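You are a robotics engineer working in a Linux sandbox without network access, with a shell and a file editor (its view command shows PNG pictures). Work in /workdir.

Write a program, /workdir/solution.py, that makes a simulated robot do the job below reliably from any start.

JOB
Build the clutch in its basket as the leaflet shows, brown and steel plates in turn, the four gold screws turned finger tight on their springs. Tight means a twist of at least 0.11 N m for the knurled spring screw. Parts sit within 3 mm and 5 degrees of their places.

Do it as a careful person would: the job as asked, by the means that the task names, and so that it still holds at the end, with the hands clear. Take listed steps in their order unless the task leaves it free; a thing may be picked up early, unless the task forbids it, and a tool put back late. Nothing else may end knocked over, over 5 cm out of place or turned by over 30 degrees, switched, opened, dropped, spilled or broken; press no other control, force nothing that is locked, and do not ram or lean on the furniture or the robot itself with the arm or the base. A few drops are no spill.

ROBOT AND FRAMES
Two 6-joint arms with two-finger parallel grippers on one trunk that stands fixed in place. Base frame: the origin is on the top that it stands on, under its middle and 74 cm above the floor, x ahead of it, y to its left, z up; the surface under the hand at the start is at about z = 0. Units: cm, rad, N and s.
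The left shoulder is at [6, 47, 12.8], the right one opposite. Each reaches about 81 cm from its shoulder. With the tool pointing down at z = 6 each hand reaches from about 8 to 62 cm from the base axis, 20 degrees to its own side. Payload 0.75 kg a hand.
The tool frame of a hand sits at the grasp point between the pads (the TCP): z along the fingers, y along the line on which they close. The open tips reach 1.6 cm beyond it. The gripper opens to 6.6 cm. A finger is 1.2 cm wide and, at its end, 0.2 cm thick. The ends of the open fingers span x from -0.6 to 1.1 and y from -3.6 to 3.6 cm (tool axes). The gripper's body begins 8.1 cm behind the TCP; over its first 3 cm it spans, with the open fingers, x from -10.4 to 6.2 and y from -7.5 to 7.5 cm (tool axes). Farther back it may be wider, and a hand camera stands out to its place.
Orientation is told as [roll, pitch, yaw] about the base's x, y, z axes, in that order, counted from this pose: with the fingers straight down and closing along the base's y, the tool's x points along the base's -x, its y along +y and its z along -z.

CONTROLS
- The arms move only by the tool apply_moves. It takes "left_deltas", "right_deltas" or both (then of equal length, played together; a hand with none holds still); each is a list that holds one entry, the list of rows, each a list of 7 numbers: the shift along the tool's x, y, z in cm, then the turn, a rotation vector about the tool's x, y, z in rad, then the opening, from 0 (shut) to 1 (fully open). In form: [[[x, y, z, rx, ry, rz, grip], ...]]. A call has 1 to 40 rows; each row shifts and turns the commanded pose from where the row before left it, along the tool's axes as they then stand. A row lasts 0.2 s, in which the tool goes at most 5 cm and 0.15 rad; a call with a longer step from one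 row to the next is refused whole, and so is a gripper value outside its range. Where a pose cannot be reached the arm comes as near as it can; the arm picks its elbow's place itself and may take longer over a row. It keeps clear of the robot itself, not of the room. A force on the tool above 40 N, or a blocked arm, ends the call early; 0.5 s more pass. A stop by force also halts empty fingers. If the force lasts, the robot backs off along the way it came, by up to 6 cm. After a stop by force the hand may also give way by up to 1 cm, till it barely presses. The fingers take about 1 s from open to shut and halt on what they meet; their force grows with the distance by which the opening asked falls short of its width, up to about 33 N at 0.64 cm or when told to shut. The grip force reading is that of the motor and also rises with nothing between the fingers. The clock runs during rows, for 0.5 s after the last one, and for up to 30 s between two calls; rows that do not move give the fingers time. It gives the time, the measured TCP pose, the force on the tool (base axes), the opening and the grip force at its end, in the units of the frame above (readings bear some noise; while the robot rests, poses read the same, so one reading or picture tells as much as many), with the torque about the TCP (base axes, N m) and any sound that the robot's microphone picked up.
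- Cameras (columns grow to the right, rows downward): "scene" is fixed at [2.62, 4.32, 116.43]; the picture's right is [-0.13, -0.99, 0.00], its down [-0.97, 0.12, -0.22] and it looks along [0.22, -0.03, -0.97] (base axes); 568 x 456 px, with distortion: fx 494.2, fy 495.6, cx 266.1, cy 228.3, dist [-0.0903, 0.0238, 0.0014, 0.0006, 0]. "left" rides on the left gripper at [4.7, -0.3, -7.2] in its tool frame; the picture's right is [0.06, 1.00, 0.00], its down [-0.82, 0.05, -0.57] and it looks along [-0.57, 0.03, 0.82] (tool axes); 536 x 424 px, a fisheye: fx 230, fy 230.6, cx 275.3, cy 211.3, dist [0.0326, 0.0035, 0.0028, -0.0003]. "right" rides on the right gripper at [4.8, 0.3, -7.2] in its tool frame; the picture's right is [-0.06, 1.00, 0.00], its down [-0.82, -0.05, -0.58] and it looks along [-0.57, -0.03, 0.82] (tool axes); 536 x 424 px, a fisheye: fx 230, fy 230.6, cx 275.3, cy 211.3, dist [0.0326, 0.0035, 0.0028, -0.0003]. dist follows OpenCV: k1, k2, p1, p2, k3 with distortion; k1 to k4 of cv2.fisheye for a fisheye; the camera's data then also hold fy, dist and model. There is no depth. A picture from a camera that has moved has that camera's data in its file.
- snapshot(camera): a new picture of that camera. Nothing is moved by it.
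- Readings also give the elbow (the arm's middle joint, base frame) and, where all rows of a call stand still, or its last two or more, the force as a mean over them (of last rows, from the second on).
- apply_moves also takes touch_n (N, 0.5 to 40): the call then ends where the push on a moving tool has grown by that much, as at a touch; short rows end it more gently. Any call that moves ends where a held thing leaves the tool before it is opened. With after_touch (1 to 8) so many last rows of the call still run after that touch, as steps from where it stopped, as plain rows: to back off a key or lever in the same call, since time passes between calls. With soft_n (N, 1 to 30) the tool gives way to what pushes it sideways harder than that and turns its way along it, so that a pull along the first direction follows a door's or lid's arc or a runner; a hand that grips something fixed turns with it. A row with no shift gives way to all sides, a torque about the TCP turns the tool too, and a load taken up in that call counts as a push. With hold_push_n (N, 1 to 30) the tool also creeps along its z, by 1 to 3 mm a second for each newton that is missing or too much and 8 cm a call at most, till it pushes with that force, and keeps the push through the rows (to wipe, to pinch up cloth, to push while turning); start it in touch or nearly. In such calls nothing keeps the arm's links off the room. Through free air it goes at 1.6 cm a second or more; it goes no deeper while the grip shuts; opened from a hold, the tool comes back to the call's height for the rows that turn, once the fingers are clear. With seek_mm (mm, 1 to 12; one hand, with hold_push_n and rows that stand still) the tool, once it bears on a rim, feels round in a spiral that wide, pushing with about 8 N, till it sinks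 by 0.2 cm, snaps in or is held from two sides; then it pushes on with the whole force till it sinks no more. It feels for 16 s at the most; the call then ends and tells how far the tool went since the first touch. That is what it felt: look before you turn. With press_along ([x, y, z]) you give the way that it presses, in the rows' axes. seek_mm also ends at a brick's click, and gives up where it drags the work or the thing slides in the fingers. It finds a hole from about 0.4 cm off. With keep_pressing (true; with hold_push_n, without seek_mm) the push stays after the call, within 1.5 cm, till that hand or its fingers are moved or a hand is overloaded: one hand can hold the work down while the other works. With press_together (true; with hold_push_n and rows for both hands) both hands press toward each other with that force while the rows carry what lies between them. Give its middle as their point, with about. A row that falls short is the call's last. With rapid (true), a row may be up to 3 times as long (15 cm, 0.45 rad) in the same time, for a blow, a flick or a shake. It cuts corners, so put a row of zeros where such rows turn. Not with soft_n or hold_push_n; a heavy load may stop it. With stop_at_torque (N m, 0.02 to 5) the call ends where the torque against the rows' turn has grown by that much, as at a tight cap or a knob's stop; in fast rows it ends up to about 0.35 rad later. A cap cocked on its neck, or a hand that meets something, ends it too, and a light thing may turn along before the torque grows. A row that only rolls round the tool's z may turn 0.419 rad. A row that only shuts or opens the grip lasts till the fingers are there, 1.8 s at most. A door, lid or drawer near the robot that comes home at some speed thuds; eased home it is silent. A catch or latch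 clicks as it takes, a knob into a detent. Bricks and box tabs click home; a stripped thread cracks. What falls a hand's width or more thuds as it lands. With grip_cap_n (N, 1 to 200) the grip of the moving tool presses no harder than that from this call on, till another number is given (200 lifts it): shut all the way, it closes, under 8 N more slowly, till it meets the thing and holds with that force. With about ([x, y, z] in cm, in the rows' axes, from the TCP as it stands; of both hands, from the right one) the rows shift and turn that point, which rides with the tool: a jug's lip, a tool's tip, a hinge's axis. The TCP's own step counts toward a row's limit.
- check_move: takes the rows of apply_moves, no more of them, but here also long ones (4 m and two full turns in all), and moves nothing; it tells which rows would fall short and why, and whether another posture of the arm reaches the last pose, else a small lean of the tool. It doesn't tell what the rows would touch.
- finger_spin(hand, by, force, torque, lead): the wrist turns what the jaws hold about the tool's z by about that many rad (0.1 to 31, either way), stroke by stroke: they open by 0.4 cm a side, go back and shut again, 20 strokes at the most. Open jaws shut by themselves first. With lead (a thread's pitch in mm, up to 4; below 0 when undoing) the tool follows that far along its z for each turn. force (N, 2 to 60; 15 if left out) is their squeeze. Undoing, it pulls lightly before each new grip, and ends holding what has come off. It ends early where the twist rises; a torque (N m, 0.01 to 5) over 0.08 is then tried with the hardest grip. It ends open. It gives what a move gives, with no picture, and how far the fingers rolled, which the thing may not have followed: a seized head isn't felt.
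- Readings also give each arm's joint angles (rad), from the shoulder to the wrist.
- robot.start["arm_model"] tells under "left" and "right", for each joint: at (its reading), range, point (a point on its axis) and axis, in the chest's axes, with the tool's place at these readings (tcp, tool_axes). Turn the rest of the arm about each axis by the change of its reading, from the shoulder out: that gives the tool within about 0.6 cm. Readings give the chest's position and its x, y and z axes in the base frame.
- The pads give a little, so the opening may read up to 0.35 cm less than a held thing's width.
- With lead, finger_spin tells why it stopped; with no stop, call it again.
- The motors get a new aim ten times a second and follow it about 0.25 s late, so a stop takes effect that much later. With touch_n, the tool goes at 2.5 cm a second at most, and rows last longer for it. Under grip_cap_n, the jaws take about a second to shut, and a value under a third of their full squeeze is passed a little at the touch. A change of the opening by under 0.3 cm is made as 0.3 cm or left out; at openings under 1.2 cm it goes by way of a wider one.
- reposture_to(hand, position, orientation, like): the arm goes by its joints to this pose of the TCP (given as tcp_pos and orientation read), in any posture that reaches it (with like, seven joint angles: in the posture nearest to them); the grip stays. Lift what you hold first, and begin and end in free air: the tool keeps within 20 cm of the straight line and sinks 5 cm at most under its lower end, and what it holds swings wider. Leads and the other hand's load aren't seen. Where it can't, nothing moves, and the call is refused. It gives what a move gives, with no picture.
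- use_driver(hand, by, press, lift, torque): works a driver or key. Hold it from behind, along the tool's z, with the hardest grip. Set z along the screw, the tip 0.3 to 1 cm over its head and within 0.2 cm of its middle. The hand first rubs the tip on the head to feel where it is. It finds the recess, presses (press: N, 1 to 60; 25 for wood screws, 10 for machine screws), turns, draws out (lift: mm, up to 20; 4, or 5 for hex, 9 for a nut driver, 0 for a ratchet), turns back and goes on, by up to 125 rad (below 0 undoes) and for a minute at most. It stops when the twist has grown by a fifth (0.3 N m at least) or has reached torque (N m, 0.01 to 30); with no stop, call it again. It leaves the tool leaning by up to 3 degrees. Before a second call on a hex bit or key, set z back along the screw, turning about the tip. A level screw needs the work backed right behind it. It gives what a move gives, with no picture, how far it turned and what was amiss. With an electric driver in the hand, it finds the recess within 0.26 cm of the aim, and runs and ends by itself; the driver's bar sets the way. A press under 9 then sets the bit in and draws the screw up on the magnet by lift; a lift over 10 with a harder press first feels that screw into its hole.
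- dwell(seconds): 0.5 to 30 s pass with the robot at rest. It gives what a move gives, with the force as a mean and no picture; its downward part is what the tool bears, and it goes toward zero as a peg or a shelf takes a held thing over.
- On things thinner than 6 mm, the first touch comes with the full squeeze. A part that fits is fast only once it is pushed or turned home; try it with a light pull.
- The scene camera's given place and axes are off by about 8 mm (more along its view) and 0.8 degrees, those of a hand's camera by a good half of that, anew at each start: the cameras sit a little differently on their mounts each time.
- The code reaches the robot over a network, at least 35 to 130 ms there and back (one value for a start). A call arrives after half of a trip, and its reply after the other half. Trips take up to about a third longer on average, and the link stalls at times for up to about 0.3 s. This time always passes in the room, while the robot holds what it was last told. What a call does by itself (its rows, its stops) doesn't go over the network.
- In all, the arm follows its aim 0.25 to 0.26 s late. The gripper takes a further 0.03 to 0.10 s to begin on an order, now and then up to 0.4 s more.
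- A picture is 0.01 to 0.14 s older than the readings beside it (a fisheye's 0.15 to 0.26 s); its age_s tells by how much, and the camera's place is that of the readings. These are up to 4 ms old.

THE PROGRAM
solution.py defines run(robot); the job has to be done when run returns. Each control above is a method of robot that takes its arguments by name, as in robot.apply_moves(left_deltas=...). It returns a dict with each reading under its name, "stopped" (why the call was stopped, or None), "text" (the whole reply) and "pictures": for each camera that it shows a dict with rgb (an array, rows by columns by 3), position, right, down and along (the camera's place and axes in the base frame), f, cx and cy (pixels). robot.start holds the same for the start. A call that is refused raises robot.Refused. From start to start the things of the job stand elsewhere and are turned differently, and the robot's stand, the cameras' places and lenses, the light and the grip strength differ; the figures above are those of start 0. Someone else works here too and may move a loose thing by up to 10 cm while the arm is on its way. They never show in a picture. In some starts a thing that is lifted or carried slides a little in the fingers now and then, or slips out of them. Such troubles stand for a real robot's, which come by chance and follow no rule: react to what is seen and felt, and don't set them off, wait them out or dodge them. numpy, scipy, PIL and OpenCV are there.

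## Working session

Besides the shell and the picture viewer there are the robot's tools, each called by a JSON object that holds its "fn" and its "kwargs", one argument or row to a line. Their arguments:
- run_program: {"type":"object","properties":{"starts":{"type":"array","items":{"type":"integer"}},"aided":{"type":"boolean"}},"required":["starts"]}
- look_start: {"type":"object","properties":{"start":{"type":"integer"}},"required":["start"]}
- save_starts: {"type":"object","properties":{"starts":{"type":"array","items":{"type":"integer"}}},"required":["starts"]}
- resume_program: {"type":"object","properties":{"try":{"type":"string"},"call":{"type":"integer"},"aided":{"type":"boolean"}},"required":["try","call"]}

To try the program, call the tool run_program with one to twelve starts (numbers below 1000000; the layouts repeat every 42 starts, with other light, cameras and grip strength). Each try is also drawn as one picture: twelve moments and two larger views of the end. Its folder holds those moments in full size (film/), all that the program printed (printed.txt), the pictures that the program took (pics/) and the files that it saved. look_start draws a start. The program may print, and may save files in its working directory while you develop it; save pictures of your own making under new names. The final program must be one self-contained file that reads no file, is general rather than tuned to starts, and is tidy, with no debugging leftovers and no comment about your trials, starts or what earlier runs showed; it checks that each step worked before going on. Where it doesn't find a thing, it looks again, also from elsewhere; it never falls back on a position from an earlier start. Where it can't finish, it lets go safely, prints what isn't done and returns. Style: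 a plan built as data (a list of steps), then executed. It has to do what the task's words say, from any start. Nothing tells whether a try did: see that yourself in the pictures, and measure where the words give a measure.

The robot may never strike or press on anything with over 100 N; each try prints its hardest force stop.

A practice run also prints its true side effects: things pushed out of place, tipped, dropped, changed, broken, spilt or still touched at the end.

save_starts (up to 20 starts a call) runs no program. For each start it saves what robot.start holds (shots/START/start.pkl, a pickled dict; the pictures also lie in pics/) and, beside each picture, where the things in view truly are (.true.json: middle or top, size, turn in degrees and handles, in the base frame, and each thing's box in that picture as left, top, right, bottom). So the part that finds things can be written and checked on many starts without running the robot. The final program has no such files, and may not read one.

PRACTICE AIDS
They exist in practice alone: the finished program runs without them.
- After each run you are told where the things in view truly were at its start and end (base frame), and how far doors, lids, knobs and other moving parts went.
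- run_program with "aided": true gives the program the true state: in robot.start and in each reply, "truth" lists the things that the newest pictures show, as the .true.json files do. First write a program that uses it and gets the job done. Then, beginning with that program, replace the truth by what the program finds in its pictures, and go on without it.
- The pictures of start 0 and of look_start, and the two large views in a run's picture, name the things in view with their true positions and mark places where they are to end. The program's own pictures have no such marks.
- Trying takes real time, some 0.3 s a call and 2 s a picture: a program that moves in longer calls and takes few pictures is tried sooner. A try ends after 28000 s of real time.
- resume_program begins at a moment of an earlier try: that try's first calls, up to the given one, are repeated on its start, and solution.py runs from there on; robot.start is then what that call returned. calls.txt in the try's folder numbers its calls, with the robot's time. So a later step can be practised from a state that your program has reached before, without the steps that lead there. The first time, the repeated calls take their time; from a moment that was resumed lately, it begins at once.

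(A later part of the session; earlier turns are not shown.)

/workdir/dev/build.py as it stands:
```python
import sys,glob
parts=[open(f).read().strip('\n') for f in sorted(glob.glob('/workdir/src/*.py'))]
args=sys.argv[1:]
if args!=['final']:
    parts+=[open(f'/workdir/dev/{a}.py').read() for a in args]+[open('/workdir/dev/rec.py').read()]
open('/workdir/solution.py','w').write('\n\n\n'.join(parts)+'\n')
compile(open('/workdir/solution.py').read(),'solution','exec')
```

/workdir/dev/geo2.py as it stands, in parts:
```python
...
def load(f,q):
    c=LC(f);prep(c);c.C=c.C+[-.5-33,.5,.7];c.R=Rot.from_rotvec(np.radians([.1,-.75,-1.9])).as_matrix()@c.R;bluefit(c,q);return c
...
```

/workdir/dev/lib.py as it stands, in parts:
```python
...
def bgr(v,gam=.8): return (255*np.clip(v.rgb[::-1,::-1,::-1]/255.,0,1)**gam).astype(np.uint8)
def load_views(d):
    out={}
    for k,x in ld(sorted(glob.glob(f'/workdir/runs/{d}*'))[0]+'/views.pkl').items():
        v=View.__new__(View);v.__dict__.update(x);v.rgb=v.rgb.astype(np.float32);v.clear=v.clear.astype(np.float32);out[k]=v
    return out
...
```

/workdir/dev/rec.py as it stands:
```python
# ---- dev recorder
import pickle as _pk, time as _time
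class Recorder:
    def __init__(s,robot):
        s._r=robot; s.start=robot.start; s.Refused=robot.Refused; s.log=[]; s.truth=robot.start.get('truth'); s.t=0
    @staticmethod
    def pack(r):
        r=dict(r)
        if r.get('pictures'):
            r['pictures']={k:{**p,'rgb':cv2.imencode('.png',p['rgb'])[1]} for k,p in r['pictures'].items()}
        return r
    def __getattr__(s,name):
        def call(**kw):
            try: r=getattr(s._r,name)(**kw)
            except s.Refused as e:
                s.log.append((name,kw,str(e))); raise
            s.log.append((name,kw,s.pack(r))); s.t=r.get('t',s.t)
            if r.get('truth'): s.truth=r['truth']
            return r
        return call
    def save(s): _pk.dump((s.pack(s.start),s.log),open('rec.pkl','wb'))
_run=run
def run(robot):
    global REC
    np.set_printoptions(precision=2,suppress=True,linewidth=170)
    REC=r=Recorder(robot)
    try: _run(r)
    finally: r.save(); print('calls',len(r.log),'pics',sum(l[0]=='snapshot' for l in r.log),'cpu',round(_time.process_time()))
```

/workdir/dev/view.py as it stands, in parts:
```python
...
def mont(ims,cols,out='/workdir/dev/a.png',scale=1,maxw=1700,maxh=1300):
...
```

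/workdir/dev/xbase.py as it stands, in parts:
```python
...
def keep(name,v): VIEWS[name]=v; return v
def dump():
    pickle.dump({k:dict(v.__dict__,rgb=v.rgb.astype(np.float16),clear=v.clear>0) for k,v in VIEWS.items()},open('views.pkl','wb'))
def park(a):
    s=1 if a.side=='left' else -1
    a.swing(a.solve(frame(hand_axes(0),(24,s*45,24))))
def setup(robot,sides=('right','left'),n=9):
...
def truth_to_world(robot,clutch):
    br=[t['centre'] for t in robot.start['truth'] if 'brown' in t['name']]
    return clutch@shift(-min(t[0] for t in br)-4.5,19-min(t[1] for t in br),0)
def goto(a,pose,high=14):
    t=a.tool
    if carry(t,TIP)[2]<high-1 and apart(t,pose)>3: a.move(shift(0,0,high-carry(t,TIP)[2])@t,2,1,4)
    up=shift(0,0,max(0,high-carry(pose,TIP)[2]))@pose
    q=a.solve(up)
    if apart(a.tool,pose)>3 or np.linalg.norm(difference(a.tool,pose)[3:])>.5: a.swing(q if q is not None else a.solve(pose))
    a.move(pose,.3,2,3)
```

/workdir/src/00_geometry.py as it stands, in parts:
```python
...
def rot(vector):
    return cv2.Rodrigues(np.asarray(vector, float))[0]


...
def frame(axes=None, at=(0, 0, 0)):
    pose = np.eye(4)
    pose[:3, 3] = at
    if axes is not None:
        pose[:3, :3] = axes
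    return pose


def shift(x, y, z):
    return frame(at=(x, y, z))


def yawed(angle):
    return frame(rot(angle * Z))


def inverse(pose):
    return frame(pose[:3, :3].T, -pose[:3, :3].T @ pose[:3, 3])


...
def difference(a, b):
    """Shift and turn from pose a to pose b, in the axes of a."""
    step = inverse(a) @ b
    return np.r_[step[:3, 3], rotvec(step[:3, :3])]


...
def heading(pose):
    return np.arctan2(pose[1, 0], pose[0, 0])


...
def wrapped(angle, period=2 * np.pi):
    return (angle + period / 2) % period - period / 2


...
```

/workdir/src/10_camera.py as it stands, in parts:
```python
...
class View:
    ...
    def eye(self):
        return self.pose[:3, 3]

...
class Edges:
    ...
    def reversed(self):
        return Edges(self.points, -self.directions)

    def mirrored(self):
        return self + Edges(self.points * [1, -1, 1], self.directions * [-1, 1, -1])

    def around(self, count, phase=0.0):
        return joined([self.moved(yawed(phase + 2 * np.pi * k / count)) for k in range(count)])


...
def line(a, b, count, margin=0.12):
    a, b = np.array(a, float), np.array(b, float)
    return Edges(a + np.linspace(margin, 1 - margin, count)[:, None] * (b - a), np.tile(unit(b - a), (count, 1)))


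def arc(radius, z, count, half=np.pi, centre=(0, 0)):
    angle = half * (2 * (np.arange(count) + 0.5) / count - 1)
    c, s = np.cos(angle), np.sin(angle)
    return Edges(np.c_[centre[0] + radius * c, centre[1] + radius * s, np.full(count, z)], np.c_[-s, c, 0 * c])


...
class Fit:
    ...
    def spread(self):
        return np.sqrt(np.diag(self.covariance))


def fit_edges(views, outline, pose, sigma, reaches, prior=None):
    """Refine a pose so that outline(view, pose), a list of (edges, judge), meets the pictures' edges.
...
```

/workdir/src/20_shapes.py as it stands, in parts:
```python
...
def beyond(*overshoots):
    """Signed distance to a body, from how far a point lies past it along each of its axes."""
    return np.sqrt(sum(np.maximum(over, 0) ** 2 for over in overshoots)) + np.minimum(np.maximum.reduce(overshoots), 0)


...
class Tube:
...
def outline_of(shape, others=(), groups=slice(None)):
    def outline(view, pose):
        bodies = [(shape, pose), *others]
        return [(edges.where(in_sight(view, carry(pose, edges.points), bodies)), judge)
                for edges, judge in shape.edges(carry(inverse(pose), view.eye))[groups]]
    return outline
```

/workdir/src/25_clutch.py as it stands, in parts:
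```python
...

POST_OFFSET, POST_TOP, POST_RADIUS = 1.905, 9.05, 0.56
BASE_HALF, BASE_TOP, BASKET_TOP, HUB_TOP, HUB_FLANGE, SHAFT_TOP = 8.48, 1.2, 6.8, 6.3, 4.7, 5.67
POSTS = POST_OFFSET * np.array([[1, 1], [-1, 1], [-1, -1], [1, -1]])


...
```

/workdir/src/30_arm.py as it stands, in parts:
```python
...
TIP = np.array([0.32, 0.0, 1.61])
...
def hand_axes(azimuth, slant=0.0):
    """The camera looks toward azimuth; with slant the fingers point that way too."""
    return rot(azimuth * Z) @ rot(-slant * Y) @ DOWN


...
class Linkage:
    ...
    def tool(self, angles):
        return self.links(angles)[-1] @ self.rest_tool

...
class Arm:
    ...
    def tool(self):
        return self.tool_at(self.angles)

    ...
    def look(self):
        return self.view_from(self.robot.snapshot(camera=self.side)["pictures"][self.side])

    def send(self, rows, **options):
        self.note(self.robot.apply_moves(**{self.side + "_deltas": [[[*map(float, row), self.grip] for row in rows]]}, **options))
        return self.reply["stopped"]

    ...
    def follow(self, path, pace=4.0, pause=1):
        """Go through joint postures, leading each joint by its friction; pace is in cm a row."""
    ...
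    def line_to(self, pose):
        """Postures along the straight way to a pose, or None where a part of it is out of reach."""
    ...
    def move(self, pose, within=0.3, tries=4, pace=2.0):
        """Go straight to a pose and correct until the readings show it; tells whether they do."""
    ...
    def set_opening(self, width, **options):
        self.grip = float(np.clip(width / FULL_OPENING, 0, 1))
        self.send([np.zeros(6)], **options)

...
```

```bash
cd /workdir && cat dev/x2.py dev/truth.py dev/view.py dev/dims.py dev/t.py; head -c 2500 dev/truth.txt; ls shots/0 shots/0/pics; python -c "
import json;d=json.load(open('shots/0/pics/000_scene.true.json'));print(json.dumps(d)[:3000])"
```

```text
def run(robot):
    a=Arm(robot,'right');park(Arm(robot,'left'));out=[]
    q0=a.solve(frame(hand_axes(np.pi/2),(30,-5,14)));a.swing(q0)
    def rec(tag): out.append((tag,a.aim.copy(),{k:v for k,v in a.reply.items() if k.startswith('right') or k=='t'}))
    u=a.aim.copy()
    for j in (0,1,2,4):
        for s in [1]*14+[-1]*20+[1]*6:
            u=u.copy();u[j]+=s*(.002 if j in(1,2) else .0015);a.play([u],0);rec(f'ramp{j}')
    for k in range(5): a.play([u],3);rec('still')
    rng=np.random.default_rng(0);back=np.array([.02,-.05,.0,.02,.04,.02]);back[2]=-.04
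    for k in range(16):
        g=q0+(rng.normal(0,.003,6) if k>3 else 0)
        a.play([g+back*s for s in (.5,1,1,.6,.3,.12,.04,0)],1);rec('appr')
    for k in range(16):
        g=q0+(rng.normal(0,.003,6) if k>3 else 0)
        a.play([g+back*s for s in (1,1,0)],1);rec('fast')
    pickle.dump((out,robot.start['arm_model']),open('out.pkl','wb'))
import json,sys
def things(s):
    out={}
    for c in ['scene','left','right']:
        for t in json.load(open(f'/workdir/shots/{s}/pics/000_{c}.true.json'))['things']:
            out[(t['name'],tuple(t['centre']))]=t
    return list(out.values())
if __name__=='__main__':
  for s in list(range(45))+[84,85]:
    T=things(s)
    print('==',s)
    names=sorted(set(t['name'] for t in T))
    for n in names:
        print('  ',n[:14],' '.join(f"({t['centre'][0]},{t['centre'][1]},{t['centre'][2]} y{t['yaw']:.0f} t{t['tilt']})" for t in T if t['name']==n))
import pickle,sys,cv2,numpy as np
def mont(ims,cols,out='/workdir/dev/a.png',scale=1,maxw=1700,maxh=1300):
    ims=[np.ascontiguousarray(i) for i in ims if i.size]
    ims=[cv2.resize(i,None,fx=scale,fy=scale,interpolation=cv2.INTER_CUBIC if scale>1 else cv2.INTER_AREA) if scale!=1 else i for i in ims]
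    h=max(i.shape[0] for i in ims);w=max(i.shape[1] for i in ims)
    ims=[cv2.copyMakeBorder(i,0,h-i.shape[0],0,w-i.shape[1],0) for i in ims]
    while len(ims)%cols: ims.append(np.zeros_like(ims[0]))
    im=np.vstack([np.hstack(ims[i:i+cols]) for i in range(0,len(ims),cols)])
    k=min(maxw/im.shape[1],maxh/im.shape[0])
    if k<1: im=cv2.resize(im,None,fx=k,fy=k,interpolation=cv2.INTER_AREA)
    cv2.imwrite(out,im)
def ld(f): return pickle.load(open(f,'rb'))
from lib import *
class G(Shape):
    def __init__(s,solids,ed): s.solids=solids;s.ed=ed
    def edges(s,eye): return [(s.ed(eye),None)]
def dimfit(views,make,q,pose,free,reaches=(5,4,3,2,2,1.5),pfree=(0,1),vs=.04):
    sh=[np.zeros(3) for v in views];E0=[v.pose.copy() for v in views]
    for L in reaches:
        M=[]
        for v in views:
            S=make(q);eye=carry(inverse(pose),v.eye);e=S.edges(eye)[0][0];ok=in_sight(v,carry(pose,e.points),[(S,pose)])
            m,n,t=find_edges(v,e.moved(pose),L);M.append((eye,ok&(t>.25),m,n,t))
        def res(x):
            qq={**q,**{k:q[k]+d for k,d in zip(free,x)}};six=np.zeros(6);six[list(pfree)]=x[len(free):len(free)+len(pfree)];P=pose@nudge(six);S=make(qq);r=[]
            for i,(v,(eye,ok,m,n,t)) in enumerate(zip(views,M)):
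                d=x[len(free)+len(pfree)+3*i:][:3]
                r+=[(((v.project(carry(P,S.edges(eye)[0][0].points)-d)-m)*n).sum(1)*t)[ok],(d+sh[i])/vs]
            return np.r_[np.concatenate(r),x[:len(free)]*3]
        s=least_squares(res,np.zeros(len(free)+len(pfree)+3*len(views)),loss='cauchy',f_scale=max(.4,L/5),max_nfev=8);x=s.x
        for k,d in zip(free,x): q[k]+=d
        six=np.zeros(6);six[list(pfree)]=x[len(free):len(free)+len(pfree)];pose=pose@nudge(six)
        for i,v in enumerate(views): sh[i]+=x[len(free)+len(pfree)+3*i:][:3];v.pose=shift(*sh[i])@E0[i]
    print({k:round(float(v),3) for k,v in q.items()},pose[:3,3],np.degrees(heading(pose)).round(1),np.median(abs(s.fun)).round(2),np.array(sh).round(2).tolist())
    ims=[]
    for v in views:
        e=outline_of(make(q))(v,pose)[0][0];im=overlay(v,carry(pose,e.points),8 if make(q).size<4 else 3,6,.7);ims.append(cv2.resize(im,None,fx=400/max(im.shape),fy=400/max(im.shape)))
    return ims
if __name__=='__main__':
    V=load_views('008');ims=[]
    def screw(q):
        T=[Tube(q['hr'],0,q['hh']),Tube(q['fr'],q['hh'],q['fh']),Tube(q['sr'],q['fh'],q['sh'])]
        return G(T,lambda e:T[0].rim(e,0,24)+flanks(e,q['hr'],0,q['hh'],6)+T[1].rim(e,q['fh'],32)+T[1].rim(e,q['hh'],32)+T[2].rim(e,q['sh'],12)+T[2].rim(e,q['fh'],12)+flanks(e,q['sr'],q['fh'],q['sh'],6))
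    q=dict(hr=.82,hh=1.15,fr=.95,fh=1.3,sr=.29,sh=2.45)
    ims+=dimfit([V[f'screw{k}'] for k in range(4)],screw,q,shift(26.18,-42.82,0),list(q))
    def lifter(q):
        T=[Tube(q['sr'],0,q['sh']),Tube(q['fr'],q['sh'],q['fh']),Tube(q['pr'],q['fh'],q['ph'])]
        return G(T,lambda e:T[0].rim(e,0,16)+flanks(e,q['sr'],0,q['sh'],6)+T[1].rim(e,q['fh'],32)+T[1].rim(e,q['sh'],32)+T[2].rim(e,q['ph'],16)+T[2].rim(e,q['fh'],16)+flanks(e,q['pr'],q['fh'],q['ph'],8)+arc(q['tr'],q['th'],14))
    q=dict(sr=.4,sh=1.3,fr=1.1,fh=1.55,pr=.58,ph=3.25,tr=.45,th=3.4)
    ims+=dimfit([V[f'lifter{k}'] for k in (0,1,3)],lifter,q,shift(47.28,-44.93,0),list(q))
    def spring(q):
        T=[Tube(q['r'],0,q['h'],q['b'])]
        return G(T,lambda e:T[0].rim(e,q['l'],24)+T[0].rim(e,q['h'],24)+flanks(e,q['r2'],0.2,2.2,10)+arc(q['b'],q['h'],20).reversed())
    q=dict(r=.9,h=2.25,b=.65,l=.1,r2=.88)
    ims+=dimfit([V['spring2']],spring,q,shift(34,-30.9,0),list(q))
    def press(q):
        T=[Tube(q['r'],0,q['h']),Tube(q['br'],q['h'],q['bh'])]
        return G(T,lambda e:T[0].rim(e,0,48)+T[0].rim(e,q['h'],48)+T[1].rim(e,q['h'],20)+T[1].rim(e,q['bh'],20)+flanks(e,q['br'],q['h'],q['bh'],4)+arc(q['bb'],q['bh'],16)+arc(q['hr'],q['h'],14,centre=(q['o'],q['o'])).around(4))
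    q=dict(r=5.5,h=.8,br=1.3,bh=2.6,bb=.65,hr=.62,o=1.905)
    ims+=dimfit([V[f'press{k}'] for k in (0,2,3)],press,q,shift(48.62,39.07,0)@yawed(np.radians(-138)),list(q),pfree=(0,1,5))
    mont(ims,4)
from dims import *
V=load_views('008');ims=[]
def brown(q):
    return G([Tube(5.5,0,.3,q['i'])],lambda e:arc(q['o'],.3,6,.26).around(8,np.pi/8)+arc(q['i'],.3,48).reversed()+(line((q['t'],-q['w'],q['z']),(q['t'],q['w'],q['z']),4)+line((q['t'],q['w'],q['z']),(5.5,q['w'],q['z']),3,.25).mirrored()).around(8))
q=dict(o=5.5,i=4.35,t=6.3,w=.6,z=.22)
ims+=dimfit([V[k] for k in('brown0','brown2')],brown,q,shift(27.55,18.8,1.3),['o','i','w','z'],(5,3,2,1.5),(0,1,2,5),.06)
def steel(q):
    return G([Tube(5.5,0,.2,q['i'])],lambda e:arc(5.5,.2,56)+arc(q['i'],.2,6,.36).around(6).reversed()+(line((q['t'],q['w'],.2),(q['t'],-q['w'],.2),4)+line((q['i'],q['w'],.2),(q['t'],q['w'],.2),2,.35).mirrored()).around(6,np.pi/6))
q=dict(i=4.31,t=3.93,w=.5)
ims+=dimfit([V[k] for k in('steel0','steel2','steel3')],steel,q,shift(27.6,-19.2,1.25),list(q),(5,3,2,1.5),(0,1,2,5),.06)
def rack(q):
    b=Block((0,0,q['h']/2),(q['w'],q['l'],q['h']/2));c=[np.add(b.centre,np.multiply(b.half,(x,y,1))) for x,y in((1,-1),(1,1),(-1,1),(-1,-1))]
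    return G([b],lambda e:joined([line(p,r,k,.05) for p,r,k in zip(c,c[1:]+c[:1],(20,4,20,4))]+[arc(q['r'] if k<2 else q['R'],q['h'],10,centre=(0,k*q['s'])) for k in range(-2,3)]+[line((q['w'],q['f'],.3),(-q['w'],q['f'],.3),4).mirrored(),arc(.6,.4,10,centre=(0,q['b'])).mirrored()]))
q=dict(h=2.15,w=1.48,l=10.6,r=.36,R=.46,s=4.55,f=12.6,b=11.7)
ims+=dimfit([V[k] for k in('rack0','rack1','rack2')],rack,q,shift(46.7,-27.05,0),list(q),(8,5,3,2,1.5),(0,1,5),.06)
def leaf(q):
    c=[(0,21,q['z']),(0,-21,q['z']),(q['b'],-21,q['h']),(q['b'],21,q['h'])]
    return G([Block((9,0,-1),(1,1,1))],lambda e:joined([line(p,r,20,.05) for p,r in zip(c,c[1:]+c[:1])]))
q=dict(z=.1,b=13,h=26.5)
ims+=dimfit([V[k] for k in('leaf0','leaf1','rack1','rack2','steel2')],leaf,q,shift(62.9,-10.1,0)@yawed(np.radians(2))@shift(-9.65,0,0),['b','h'],(14,8,5,3,2,1.5),(0,1,5),.06)
mont(ims,4)
== 0
   brown friction (28.5,19.0,1.5 y-90 t0) (28.5,35.0,1.5 y-90 t0) (44.5,19.0,1.5 y-90 t0)
   clutch lifter (48.3,-44.7,1.7 y-32 t0)
   green clutch s (38.8,-31.9,1.2 y77 t0) (49.1,-0.3,1.2 y-78 t0) (19.7,3.3,1.2 y-141 t0) (37.9,-20.7,1.2 y1 t0)
   knurled spring (44.5,6.7,1.2 y86 t180) (19.4,-16.8,1.2 y103 t180) (27.2,-42.6,1.2 y59 t180) (27.2,-9.6,1.2 y61 t180)
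   leaflet (63.9,-9.9,13.3 y-88 t0)
   pressure plate (49.6,39.3,1.3 y-138 t0)
   steel clutch p (28.5,-19.0,1.4 y-90 t0) (28.5,-35.0,1.4 y-90 t0)
== 1
   brown friction (23.5,24.0,1.5 y-90 t0) (23.5,40.0,1.5 y-90 t0) (39.5,24.0,1.5 y-90 t0)
   clutch lifter (36.4,-25.8,1.7 y-169 t0)
   green clutch s (43.8,8.1,1.2 y-82 t0) (12.6,-4.7,1.2 y-68 t0) (52.5,-39.7,1.2 y156 t0) (32.5,-9.6,1.2 y-99 t0)
   knurled spring (26.5,-28.7,2.3 y-156 t87) (16.1,-27.2,1.2 y-14 t180) (15.1,-7.5,1.0 y64 t97) (16.2,-36.0,1.2 y-117 t180)
   leaflet (62.5,3.8,13.3 y-91 t0)
   pressure plate (39.6,45.2,1.3 y-52 t0)
   steel clutch p (23.4,-14.1,1.4 y-87 t0) (23.5,-30.0,1.4 y-90 t0)
== 2
   brown friction (28.5,19.0,1.5 y-90 t0) (28.5,35.0,1.5 y-90 t0) (44.5,19.0,1.5 y-90 t0)
   clutch lifter (42.7,7.6,1.7 y70 t0)
   green clutch s (52.2,7.7,1.2 y67 t0) (41.9,-11.0,1.2 y-168 t0) (38.3,-22.7,1.2 y-57 t0) (52.1,-6.2,1.2 y-30 t0)
   knurled spring (35.5,-19.0,1.2 y-135 t180) (50.5,0.2,1.2 y17 t180) (27.6,-26.8,1.0 y84 t97) (48.7,-6.7,1.2 y-1 t180)
   leaflet (65.6,-4.1,13.3 y-92 t0)
   pressure plate (45.0,39.0,1.3 y-20 t0)
   steel clutch p (27.0,-17.8,1.4 y-90 t0) (24.9,-36.4,1.3 y-93 t13)
== 3
   brown friction (23.5,29.0,1.5 y-90 t0) (23.5,45.0,1.5 y-90 t0) (39.5,29.0,1.5 y-90 t0)
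   clutch lifter (14.6,-9.7,1.7 y-78 t0)
   green clutch s (15.4,5.9,1.2 y-97 t0) (17.2,-1.1,1.2 y-5 t0) (38.5,-33.5,1.2 y9 t0) (13.4,-23.8,1.2 y-152 t0)
   knurled spring (32.0,2.9,2.1 y163 t97) (47.2,-19.3,1.2 y-81 t180) (45.9,-22.3,1.2 y149 t180) (27.3,-34.4,1.2 y31 t180)
   leaflet (61.1,16.7,13.3 y-95 t0)
   pressure plate (54.0,47.5,1.3 y31 t0)
   steel clutch p (23.8,-9.4,1.4 y-93 t0) (23.5,-25.0,1.4 y-90 t0)
== 4
   brown friction (28.5,19.0,1.5 y-90 t0) (28.5,35.0,1.5 y-90 t0) (44.5,19.0,1.5 y-90 t0)
   clutch lifter (40.6,-22.0,1.7 y101 t0)
   green clutch s (43.0,-15.7,1.2 y-157 t0) (46.8,6.9,1.2 y114 t0) (49.5,-9.6,1.2 y37 t0) (53.3,-29.2,1.2 y-27 t0)
   knurled spring (23.7,-30.8,1.2 y-30 t180) (23.4,-12.0,1.2 y7 t180) (32.3,-44.1,1.2 y-138 t180) (47.1,-3.6,1.2 y-13 t180)
   leaflet (66.7,-2.4,13.3 y-90 t0)
   pressure plate (shots/0:
pics
start.pkl

shots/0/pics:
000_left.json
000_left.png
000_left.true.json
000_right.json
000_right.png
000_right.true.json
000_scene.json
000_scene.png
000_scene.true.json
{"time_s": 0.0, "things": [{"name": "brown friction plate", "centre": [28.5, 19.0, 1.5], "size": [12.6, 12.6, 0.3], "yaw": -90.0, "tilt": 0, "foot_top_z": [1.3, 1.6], "box": [165, 206, 218, 258]}, {"name": "steel clutch plate", "centre": [28.5, -19.0, 1.4], "size": [11.0, 11.0, 0.2], "yaw": -90.0, "tilt": 0, "foot_top_z": [1.3, 1.5], "box": [325, 191, 371, 236]}, {"name": "brown friction plate", "centre": [28.5, 35.0, 1.5], "size": [12.6, 12.6, 0.3], "yaw": -90.0, "tilt": 0, "foot_top_z": [1.3, 1.6], "box": [99, 214, 151, 266]}, {"name": "steel clutch plate", "centre": [28.5, -35.0, 1.4], "size": [11.0, 11.0, 0.2], "yaw": -90.0, "tilt": 0, "foot_top_z": [1.3, 1.5], "box": [391, 184, 436, 228]}, {"name": "brown friction plate", "centre": [44.5, 19.0, 1.5], "size":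 [12.6, 12.6, 0.3], "yaw": -90.0, "tilt": 0, "foot_top_z": [1.3, 1.6], "box": [167, 150, 203, 193]}, {"name": "clutch lifter", "centre": [48.3, -44.7, 1.7], "size": [2.2, 2.2, 3.4], "yaw": -32.0, "tilt": 0, "foot_top_z": [0.0, 3.4], "box": [432, 122, 441, 131]}, {"name": "pressure plate", "centre": [49.6, 39.3, 1.3], "size": [11.0, 11.0, 2.6], "yaw": -138.0, "tilt": 0, "foot_top_z": [0.0, 2.6], "box": [82, 139, 125, 182]}, {"name": "green clutch spring", "centre": [38.8, -31.9, 1.2], "size": [1.8, 1.8, 2.4], "yaw": 77.0, "tilt": 0, "foot_top_z": [0.0, 2.4]}, {"name": "green clutch spring", "centre": [49.1, -0.3, 1.2], "size": [1.8, 1.8, 2.4], "yaw": -78.0, "tilt": 0, "foot_top_z": [0.0, 2.4], "box": [258, 137, 265, 147]}, {"name": "green clutch spring", "centre": [19.7, 3.3, 1.2], "size": [1.8, 1.8, 2.4], "yaw": -141.0, "tilt": 0, "foot_top_z": [0.0, 2.4], "box": [257, 256, 264, 265]}, {"name": "green clutch spring", "centre": [37.9, -20.7, 1.2], "size": [1.8, 1.8, 2.4], "yaw": 1.0, "tilt": 0, "foot_top_z": [0.0, 2.4], "box": [345, 172, 354, 181]}, {"name": "knurled spring screw", "centre": [44.5, 6.7, 1.2], "size": [1.9, 1.9, 2.4], "yaw": 86.0, "tilt": 180, "foot_top_z": [0.0, 2.5], "box": [231, 159, 239, 168]}, {"name": "knurled spring screw", "centre": [19.4, -16.8, 1.2], "size": [1.9, 1.9, 2.4], "yaw": 103.0, "tilt": 180, "foot_top_z": [0.0, 2.5], "box": [342, 248, 350, 256]}, {"name": "knurled spring screw", "centre": [27.2, -42.6, 1.2], "size": [1.9, 1.9, 2.4], "yaw": 59.0, "tilt": 180, "foot_top_z": [0.0, 2.5], "box": [440, 204, 449, 212]}, {"name": "knurled spring screw", "centre": [27.2, -9.6, 1.2], "size": [1.9, 1.9, 2.4], "yaw": 61.0, "tilt": 180, "foot_top_z": [0.0, 2.5], "box": [307, 219, 315, 227]}, {"name": "leaflet", "centre": [63.9, -9.9, 13.3], "size":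 [42.0, 19.3, 26.5], "yaw": -88.0, "tilt": 0, "foot_top_z": [0.0, 26.5], "box": [194, -10, 392, 133]}]}
```

View /workdir/start0/pics/000_scene.png

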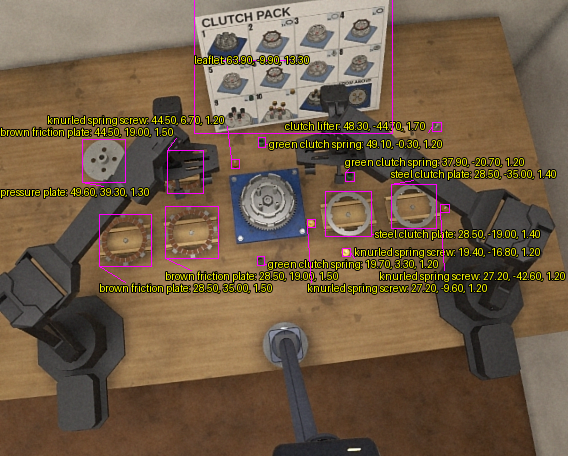

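```bash
cd /workdir/dev && python -c "
from lib import *
V=load_views('008');print(list(V))
mont([bgr(V[k]) for k in ('screw0','screw2','lifter1','spring2','steel0','press2','brown0','rack1','leaf0')],3)
"; ls ../runs/005_start0 | head -40
```

```text
['screw0', 'screw1', 'screw2', 'screw3', 'lifter0', 'lifter1', 'lifter3', 'spring0', 'spring1', 'spring2', 'rack0', 'rack1', 'rack2', 'steel0', 'steel2', 'steel3', 'press0', 'press2', 'press3', 'brown0', 'brown2', 'leaf0', 'leaf1', 'hand00', 'hand01', 'hand10', 'hand11', 'hand20', 'hand21', 'hand30', 'hand31']
calls.txt
film
film.png
l0.pkl
l1.pkl
l2.pkl
l3.pkl
l4.pkl
l5.pkl
leaf0.pkl
leaf1.pkl
leaf2.pkl
leaf3.pkl
leaf4.pkl
leaf5.pkl
pics
printed.txt
r0.pkl
r1.pkl
r10.pkl
r11.pkl
r12.pkl
r13.pkl
r14.pkl
r15.pkl
r16.pkl
r17.pkl
r18.pkl
r19.pkl
r2.pkl
r3.pkl
r4.pkl
r5.pkl
r6.pkl
r7.pkl
r8.pkl
r9.pkl
solution.py
```

View /workdir/dev/a.png

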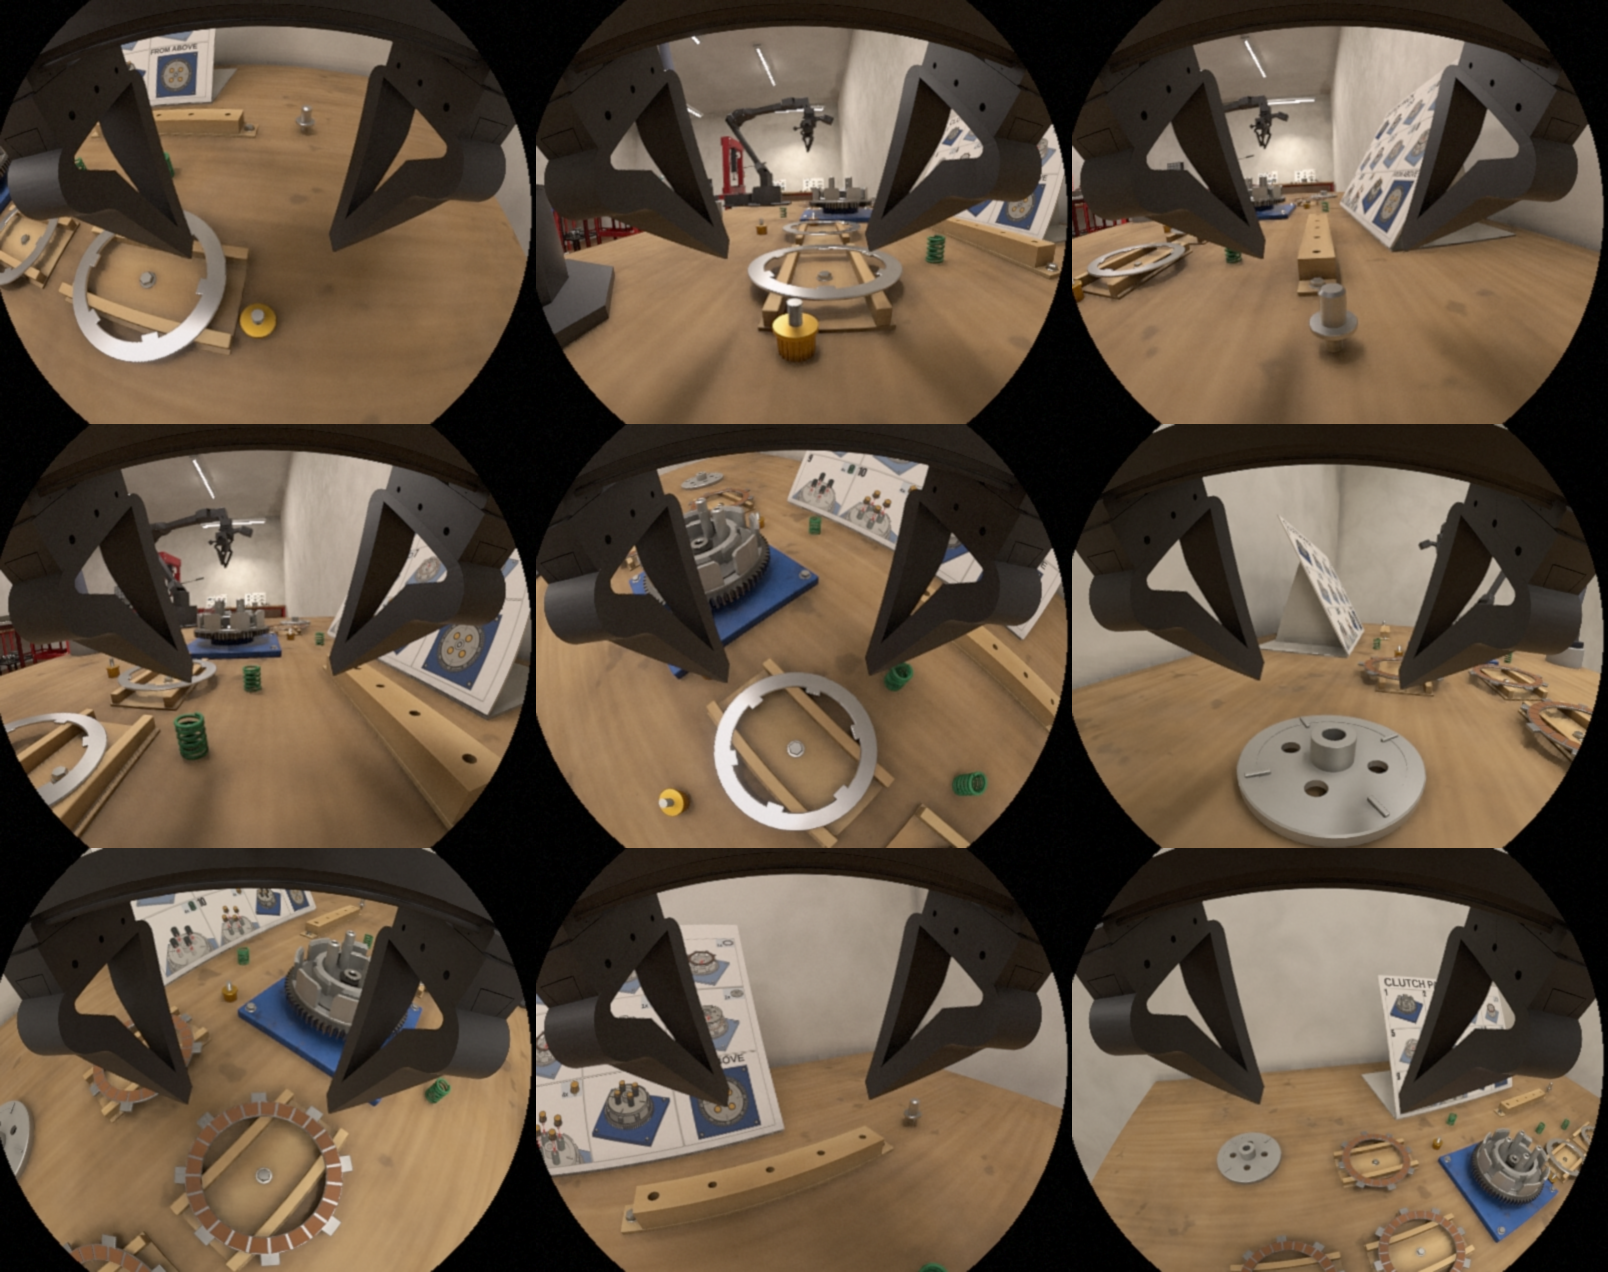

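```bash
cd /workdir && cat > src/22_parts.py <<'EOF'
# ---------------------------------------------------------------- the parts (z is up as they are built in)

POST_OFFSET = 1.905
POSTS = POST_OFFSET * np.array([[1, 1], [-1, 1], [-1, -1], [1, -1]])


class Ring(Shape):
    """A flat ring with lugs that reach from its band out or in to the radius lug_end."""
    INNER, OUTER = 4.33, 5.5

    def lug_distance(self, points):
        radius = np.hypot(points[..., 0], points[..., 1])
        angle = wrapped(np.arctan2(points[..., 1], points[..., 0]) - self.phase, 2 * np.pi / self.folds)
        along = np.abs(radius * np.cos(angle) - (self.lug_end + 5) / 2) - abs(self.lug_end - 5) / 2
        return beyond(along, np.abs(radius * np.sin(angle)) - self.lug_half, np.abs(points[..., 2] - self.height / 2) - self.height / 2)

    def distance(self, points):
        return np.minimum(self.solids[0].distance(points), self.lug_distance(points))


class BrownPlate(Ring):
    name, height, folds, phase, lug_end, lug_half, size = "brown plate", 0.3, 8, 0.0, 6.3, 0.59, 6.4
    solids = (Tube(Ring.OUTER, 0, height, Ring.INNER),)
    band = arc(5.52, height, 5, 0.25).around(8, np.pi / 8) + arc(Ring.INNER, height, 48).reversed()
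    tabs = (line((6.3, -0.59, 0.26), (6.3, 0.59, 0.26), 4) + line((6.3, 0.59, 0.26), (5.5, 0.59, 0.26), 3, 0.25).mirrored()).around(8)

    def edges(self, eye):
        return [(self.band, None), (self.tabs, None)]


class SteelPlate(Ring):
    name, height, folds, phase, lug_end, lug_half, size = "steel plate", 0.2, 6, np.pi / 6, 3.95, 0.5, 5.6
    solids = (Tube(Ring.OUTER, 0, height, Ring.INNER),)
    band = arc(Ring.OUTER, height, 56) + arc(Ring.INNER, height, 6, 0.36).around(6).reversed()
    teeth = (line((3.95, 0.5, height), (3.95, -0.5, height), 4) + line((4.33, 0.5, height), (3.95, 0.5, height), 2, 0.35).mirrored()).around(6, phase)

    def edges(self, eye):
        return [(self.band, None), (self.teeth, None)]


class PressurePlate(Shape):
    name, height, folds = "pressure plate", 2.6, 4
    solids = disc, boss = Tube(5.5, 0, 0.8), Tube(1.29, 0.8, height)
    holes = arc(0.61, 0.8, 14, centre=POSTS[0]).around(4) + arc(0.67, height, 14)

    def edges(self, eye):
        return [(self.disc.edges(eye, 48), None), (self.boss.edges(eye, 20), None), (self.holes, darker_inside)]


class Lifter(Shape):
    name, height, folds = "lifter", 3.4, 0
    solids = stem, flange, pin = Tube(0.37, 0, 1.43), Tube(1.1, 1.43, 1.65), Tube(0.58, 1.65, 3.3)

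    def edges(self, eye):
        return [(self.stem.edges(eye, 12) + self.flange.edges(eye, 32) + self.pin.edges(eye, 20), None)]


class Spring(Shape):
    name, height, folds = "spring", 2.4, 0
    solids = coil, = Tube(0.88, 0.08, 2.3, 0.66),

    def edges(self, eye):
        return [(self.coil.edges(eye, 28), None)]


class Screw(Shape):
    name, height, folds = "screw", 1.35, 0
    solids = shank, flange, head = Tube(0.29, -1.1, 0), Tube(0.95, 0, 0.15), Tube(0.81, 0.15, height)

    def edges(self, eye):
        return [(self.head.edges(eye, 28) + self.flange.edges(eye, 28), None), (self.shank.edges(eye, 16), None)]


BROWN, STEEL, PRESSURE_PLATE, LIFTER, SPRING, SCREW = BrownPlate(), SteelPlate(), PressurePlate(), Lifter(), Spring(), Screw()
EOF
python - <<'EOF'
s=open('/workdir/src/25_clutch.py').read()
s=s.replace("POST_OFFSET, POST_TOP, POST_RADIUS = 1.905, 9.05, 0.56","POST_TOP, POST_RADIUS = 9.05, 0.56").replace("POSTS = POST_OFFSET * np.array([[1, 1], [-1, 1], [-1, -1], [1, -1]])\n","")
open('/workdir/src/25_clutch.py','w').write(s)
EOF
cat > dev/xexp.py <<'EOF'
KIND={'brown':BROWN,'steel':STEEL,'press':PRESSURE_PLATE,'clutc':LIFTER,'green':SPRING,'knurl':SCREW}
def truths(kind,T=None): return [t for t in (T or REC.truth) if KIND.get(t['name'][:5]) is kind]
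def tpose(t,W):
    k=KIND[t['name'][:5]];c=np.array(t['centre'],float)
    R=rot(np.radians(t['yaw'])*Z)@rot(np.radians(t['tilt'])*X)
    mid=.125 if k is SCREW else k.height/2
    return W@frame(R,c)@shift(0,0,-mid)
def tshow(kind,W,clutch,near=9):
    out=[]
    for t in truths(kind):
        p=inverse(clutch)@tpose(t,W)
        if np.hypot(*p[:2,3])<near: out.append(f"({p[0,3]:.1f},{p[1,3]:.1f},{p[2,3]:.2f} y{t['yaw']:.0f} t{t['tilt']})")
    return kind.name+' '+' '.join(out)
def grip_pose(point,axes,depth=0.0):
    return frame(axes,point)@frame(at=-TIP+depth*Z)
def fitpart(v,kind,pose,sig,reach=(8,5,3,2,1.5),others=()):
    return fit_edges([v],outline_of(kind,others),pose,sig,reach)
def fitclutch(v,clutch,others=()):
    return fit_edges([v],outline_of(Clutch,others),clutch,[.3,.3,.3,.01,.01,.01],(5,3,2,1.5))
def force(a): return np.array(a.reply[a.side+'_force'])
def six(d): return f"{d[:3]*10} mm {np.degrees(d[3:])} deg"
def close(a,cap=200):
    a.set_opening(0,grip_cap_n=cap); a.send([np.zeros(6)]*2)
def pick(a,kind,pose,rel,opening,name,cap=200):
    a.set_opening(6.6)
    goto(a,shift(0,0,3.5)@pose@rel,13)
    a.send([np.zeros(6)]);v=keep(name+'_pre',a.look());f=fitpart(v,kind,pose,[.4,.4,.15,.02,.02,.05],(12,8,5,3,2,1.5))
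    print(name,'found',six(difference(pose,f.pose)),round(f.support,2));v.fit=f.pose
    pose=frame(pose[:3,:3]@rot(Z*difference(pose,f.pose)[5]),f.pose[:3,3]) if kind.folds else frame(pose[:3,:3],f.pose[:3,3])
    a.set_opening(opening)
    a.move(shift(0,0,.7)@pose@rel,.2,2,1.5);a.move(pose@rel,.12,4,.7)
    print(' at',six(difference(pose@rel,a.tool)));close(a,cap)
    held=inverse(a.tool)@pose;print(' width',a.opening,a.reply[a.side+'_gripper_force'])
    a.move(shift(0,0,4)@a.tool,1,1,1.5)
    v=keep(name+'_held',a.look());f=fitpart(v,kind,a.tool@held,[.2,.2,.15,.04,.04,.04],(8,5,3,2,1.5));v.fit=f.pose
    print(' held',six(difference(a.tool@held,f.pose)),round(f.support,2),f.count,'spread',f.spread[:3]*10,np.degrees(f.spread[3:]))
    return inverse(a.tool)@f.pose
def align(a,kind,held,clutch,place,name,tries=5,others=()):
    for k in range(tries):
        v=keep(name+f'_al{k}',a.look())
        f=fitpart(v,kind,a.tool@held,[.1,.1,.1,.02,.02,.02],(4,2,1.5));held=inverse(a.tool)@f.pose;v.fit=f.pose
        c=fitclutch(v,clutch,[(kind,f.pose),*others]);v.clutch=c.pose
        d=difference(c.pose@place,f.pose)
        print(' align',six(d),round(f.support,2),round(c.support,2),c.count,'clutch',difference(clutch,c.pose)[:3]*10)
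        if np.hypot(*d[:2])<.06 and np.abs(d[3:]).max()<.02 or k==tries-1: break
        a.move(c.pose@place@inverse(held),.06,3,.7)
    return held,c.pose
EOF
cat > dev/x3.py <<'EOF'
def run(robot):
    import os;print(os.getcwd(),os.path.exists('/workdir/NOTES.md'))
    try: body(robot)
    finally: dump()
def body(robot):
    arms,clutch=setup(robot,('right','left'),8)
    W=truth_to_world(robot,clutch);T0=robot.start['truth'];L,R=arms['left'],arms['right']
    br=sorted(truths(BROWN,T0),key=lambda t:t['centre']);st=sorted(truths(STEEL,T0),key=lambda t:-t['centre'][1])
    for n,(a,kind,t) in enumerate([(L,BROWN,br[0]),(R,STEEL,st[0]),(L,BROWN,br[1]),(R,STEEL,st[1]),(L,BROWN,br[2])]):
        pose=tpose(t,W);pose=pose@yawed(-heading(pose)+wrapped(np.radians(t['yaw']+90),2*np.pi/kind.folds))
        if kind is BROWN: rel=grip_pose((0,5.315,-.15),hand_axes(0));wide=3.4;place=np.eye(4)
        else: rel=grip_pose((-4.915,0,-.1),hand_axes(np.pi/2));wide=2.6;place=np.eye(4)
        name=f'ring{n}'
        held=pick(a,kind,pose,rel,wide,name)
        goto(a,clutch@shift(0,0,10.2)@inverse(held),11)
        a.move(clutch@shift(0,0,7.6)@inverse(held),.15,3,1)
        held,c=align(a,kind,held,clutch,shift(0,0,7.4),name)
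        f0=force(a)
        a.follow(a.line_to(c@shift(0,0,6.5)@inverse(held)),.3,2)
        print(' down',six(difference(c@shift(0,0,6.5),a.tool@held)),force(a)-f0)
        align(a,kind,held,clutch,shift(0,0,6.5),name+'d',1);print(' ',tshow(kind,W,clutch))
        a.set_opening(a.opening+.7);a.send([np.zeros(6)]*2)
        a.move(shift(0,0,6)@a.tool,1,1,1.5);a.set_opening(6.6);keep(name+'_end',a.look());print(' END',tshow(kind,W,clutch))
        park(a)
EOF
python dev/build.py xbase xexp x3
```

```text
(no output)
```

{"fn": "run_program", "kwargs": {
  "starts": [0],
  "aided": true
}}

```text
start 0: the program ran to its end; ended at 318 s after 236 calls; force stops 0; side effects: none; picture: runs/010_start0/film.png
truly, at the start (base frame, cm): brown friction plate middle [28.5, 19.0, 1.5], turned -90.0 degrees; steel clutch plate middle [28.5, -19.0, 1.4], turned -90.0 degrees; brown friction plate middle [28.5, 35.0, 1.5], turned -90.0 degrees; steel clutch plate middle [28.5, -35.0, 1.4], turned -90.0 degrees; brown friction plate middle [44.5, 19.0, 1.5], turned -90.0 degrees; clutch lifter middle [48.3, -44.7, 1.7], turned -32.0 degrees; pressure plate middle [49.6, 39.3, 1.3], turned -138.0 degrees; green clutch spring middle [38.8, -31.9, 1.2], turned 77.0 degrees; green clutch spring middle [49.1, -0.3, 1.2], turned -78.0 degrees; green clutch spring middle [19.7, 3.3, 1.2], turned -141.0 degrees; green clutch spring middle [37.9, -20.7, 1.2], turned 1.0 degrees; knurled spring screw middle [44.5, 6.7, 1.2], turned 86.0 degrees; knurled spring screw middle [19.4, -16.8, 1.2], turned 103.0 degrees; knurled spring screw middle [27.2, -42.6, 1.2], turned 59.0 degrees; knurled spring screw middle [27.2, -9.6, 1.2], turned 61.0 degrees; leaflet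 middle [63.9, -9.9, 13.3], turned -88.0 degrees
truly, at the end (base frame, cm): brown friction plate middle [33.0, 0.0, 4.8], turned -90.0 degrees; steel clutch plate middle [33.0, 0.0, 5.0], turned -90.0 degrees; brown friction plate middle [33.0, 0.0, 5.3], turned -90.0 degrees; steel clutch plate middle [33.0, 0.0, 5.5], turned -90.0 degrees; brown friction plate middle [33.0, 0.0, 5.8], turned -90.0 degrees; clutch lifter middle [48.3, -44.7, 1.7], turned -32.0 degrees; pressure plate middle [49.6, 39.3, 1.3], turned -138.0 degrees; green clutch spring middle [38.8, -31.9, 1.2], turned 77.0 degrees; green clutch spring middle [49.1, -0.3, 1.2], turned -78.0 degrees; green clutch spring middle [19.7, 3.3, 1.2], turned -141.0 degrees; green clutch spring middle [37.9, -20.7, 1.2], turned 1.0 degrees; knurled spring screw middle [44.5, 6.7, 1.2], turned 86.0 degrees; knurled spring screw middle [19.4, -16.8, 1.2], turned 103.0 degrees; knurled spring screw middle [27.2, -42.6, 1.2], turned 59.0 degrees; knurled spring screw middle [27.2, -9.6, 1.2], turned 61.0 degrees
63  0.25 -0.52] deg 0.83 86 spread [0.07 0.09 0.17] [0.23 0.31 0.1 ]
 align [-1.53  2.43  0.7 ] mm [ 0.67  0.77 -0.03] deg 0.87 0.92 232 clutch [ 0.5  -0.44 -0.69]
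 align [ 0.02 -0.2   0.83] mm [-0.02 -0.32 -0.12] deg 0.86 0.94 230 clutch [-0.43 -0.22 -1.19]
 down [-0.8  -1.52  0.81] mm [ 0.02  0.17 -0.03] deg [-3.9  6.   2.8]
 align [-0.86 -1.11  1.01] mm [ 0.45  0.35 -0.06] deg 0.9 0.96 225 clutch [-0.38 -0.59 -1.39]
  brown plate (0.0,0.0,4.65 y-90 t0) (-0.1,-0.1,6.55 y-90 t0)
 END brown plate (0.0,0.0,4.65 y-90 t0) (0.0,0.0,5.15 y-90 t0)
ring3 found [-1.02  1.58 -1.3 ] mm [ 0.21 -0.23  0.23] deg 0.95
 at [ 0.72  0.33 -0.18] mm [ 0.28 -0.19  0.12] deg
 width 1.07 32.5
 held [-0.52 -0.69  0.61] mm [ 0.88 -0.5  -0.03] deg 0.88 67 spread [0.15 0.08 0.27] [0.63 0.3  0.25]
 align [-1.   -0.89  3.31] mm [-0.26  0.38 -0.14] deg 0.88 0.87 219 clutch [ 0.92  0.35 -0.68]
 align [ 1.78 -0.22  0.17] mm [ 0.73 -0.88  0.3 ] deg 0.82 0.93 213 clutch [ 0.3   0.71 -0.64]
 align [ 0.62  0.34 -4.4 ] mm [-0.32  0.13 -0.2 ] deg 0.84 0.91 223 clutch [ 0.47  0.35 -0.47]
 align [-0.18  0.03  0.25] mm [-0.06  0.26 -0.  ] deg 0.83 0.92 221 clutch [ 0.51  0.39 -0.73]
 down [0.47 0.49 3.45] mm [ 0.41 -0.08  0.04] deg [-3.8 -8.   2.8]
 align [ 0.14 -0.    2.63] mm [ 0.05 -0.12  0.04] deg 0.92 0.93 218 clutch [ 1.07  1.04 -0.22]
  steel plate (0.0,0.0,4.90 y-90 t0) (0.0,0.0,6.70 y-90 t0)
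 END steel plate (0.0,0.0,4.90 y-90 t0) (0.0,0.0,5.40 y-90 t0)
ring4 found [ 1.94 -0.83 -1.21] mm [0.05 0.07 0.19] deg 0.85
 at [2.41 1.07 1.87] mm [-0.13  0.38 -0.11] deg
 width 1.87 32.9
 held [-2.78  1.23 -0.13] mm [-0.07 -0.1  -2.11] deg 0.81 85 spread [0.07 0.09 0.14] [0.22 0.27 0.09]
 align [-0.14  1.01  4.03] mm [-0.86  0.19  0.46] deg 0.84 0.96 233 clutch [ 0.91  0.3  -1.51]
 align [ 2.06 -1.63  0.04] mm [0.2  0.   0.09] deg 0.91 0.95 226 clutch [ 0.95 -0.37 -0.59]
 align [-1.47  2.37 -0.75] mm [ 0.51  0.49 -0.09] deg 0.85 0.93 225 clutch [ 0.5   0.13 -1.24]
 align [-0.3   1.41  0.14] mm [0.11 0.22 0.22] deg 0.87 0.94 235 clutch [-0.33 -0.09 -1.34]
 align [-0.69  0.69  0.18] mm [0.28 0.3  0.01] deg 0.81 0.93 229 clutch [ 0.78 -0.79 -0.52]
 down [ 0.71 -1.72  2.29] mm [-0.01  0.12 -0.1 ] deg [ 4.1 -4.   3.8]
 align [ 0.93 -1.83  2.68] mm [ 0.25 -0.04 -0.05] deg 0.91 0.92 226 clutch [ 0.51 -0.53 -0.62]
  brown plate (0.0,0.0,4.65 y-90 t0) (0.0,0.0,5.15 y-90 t0) (0.1,-0.2,6.75 y-90 t1)
 END brown plate (0.0,0.0,4.65 y-90 t0) (0.0,0.0,5.15 y-90 t0) (0.0,0.0,5.65 y-90 t0)
calls 236 pics 53 cpu 5
```

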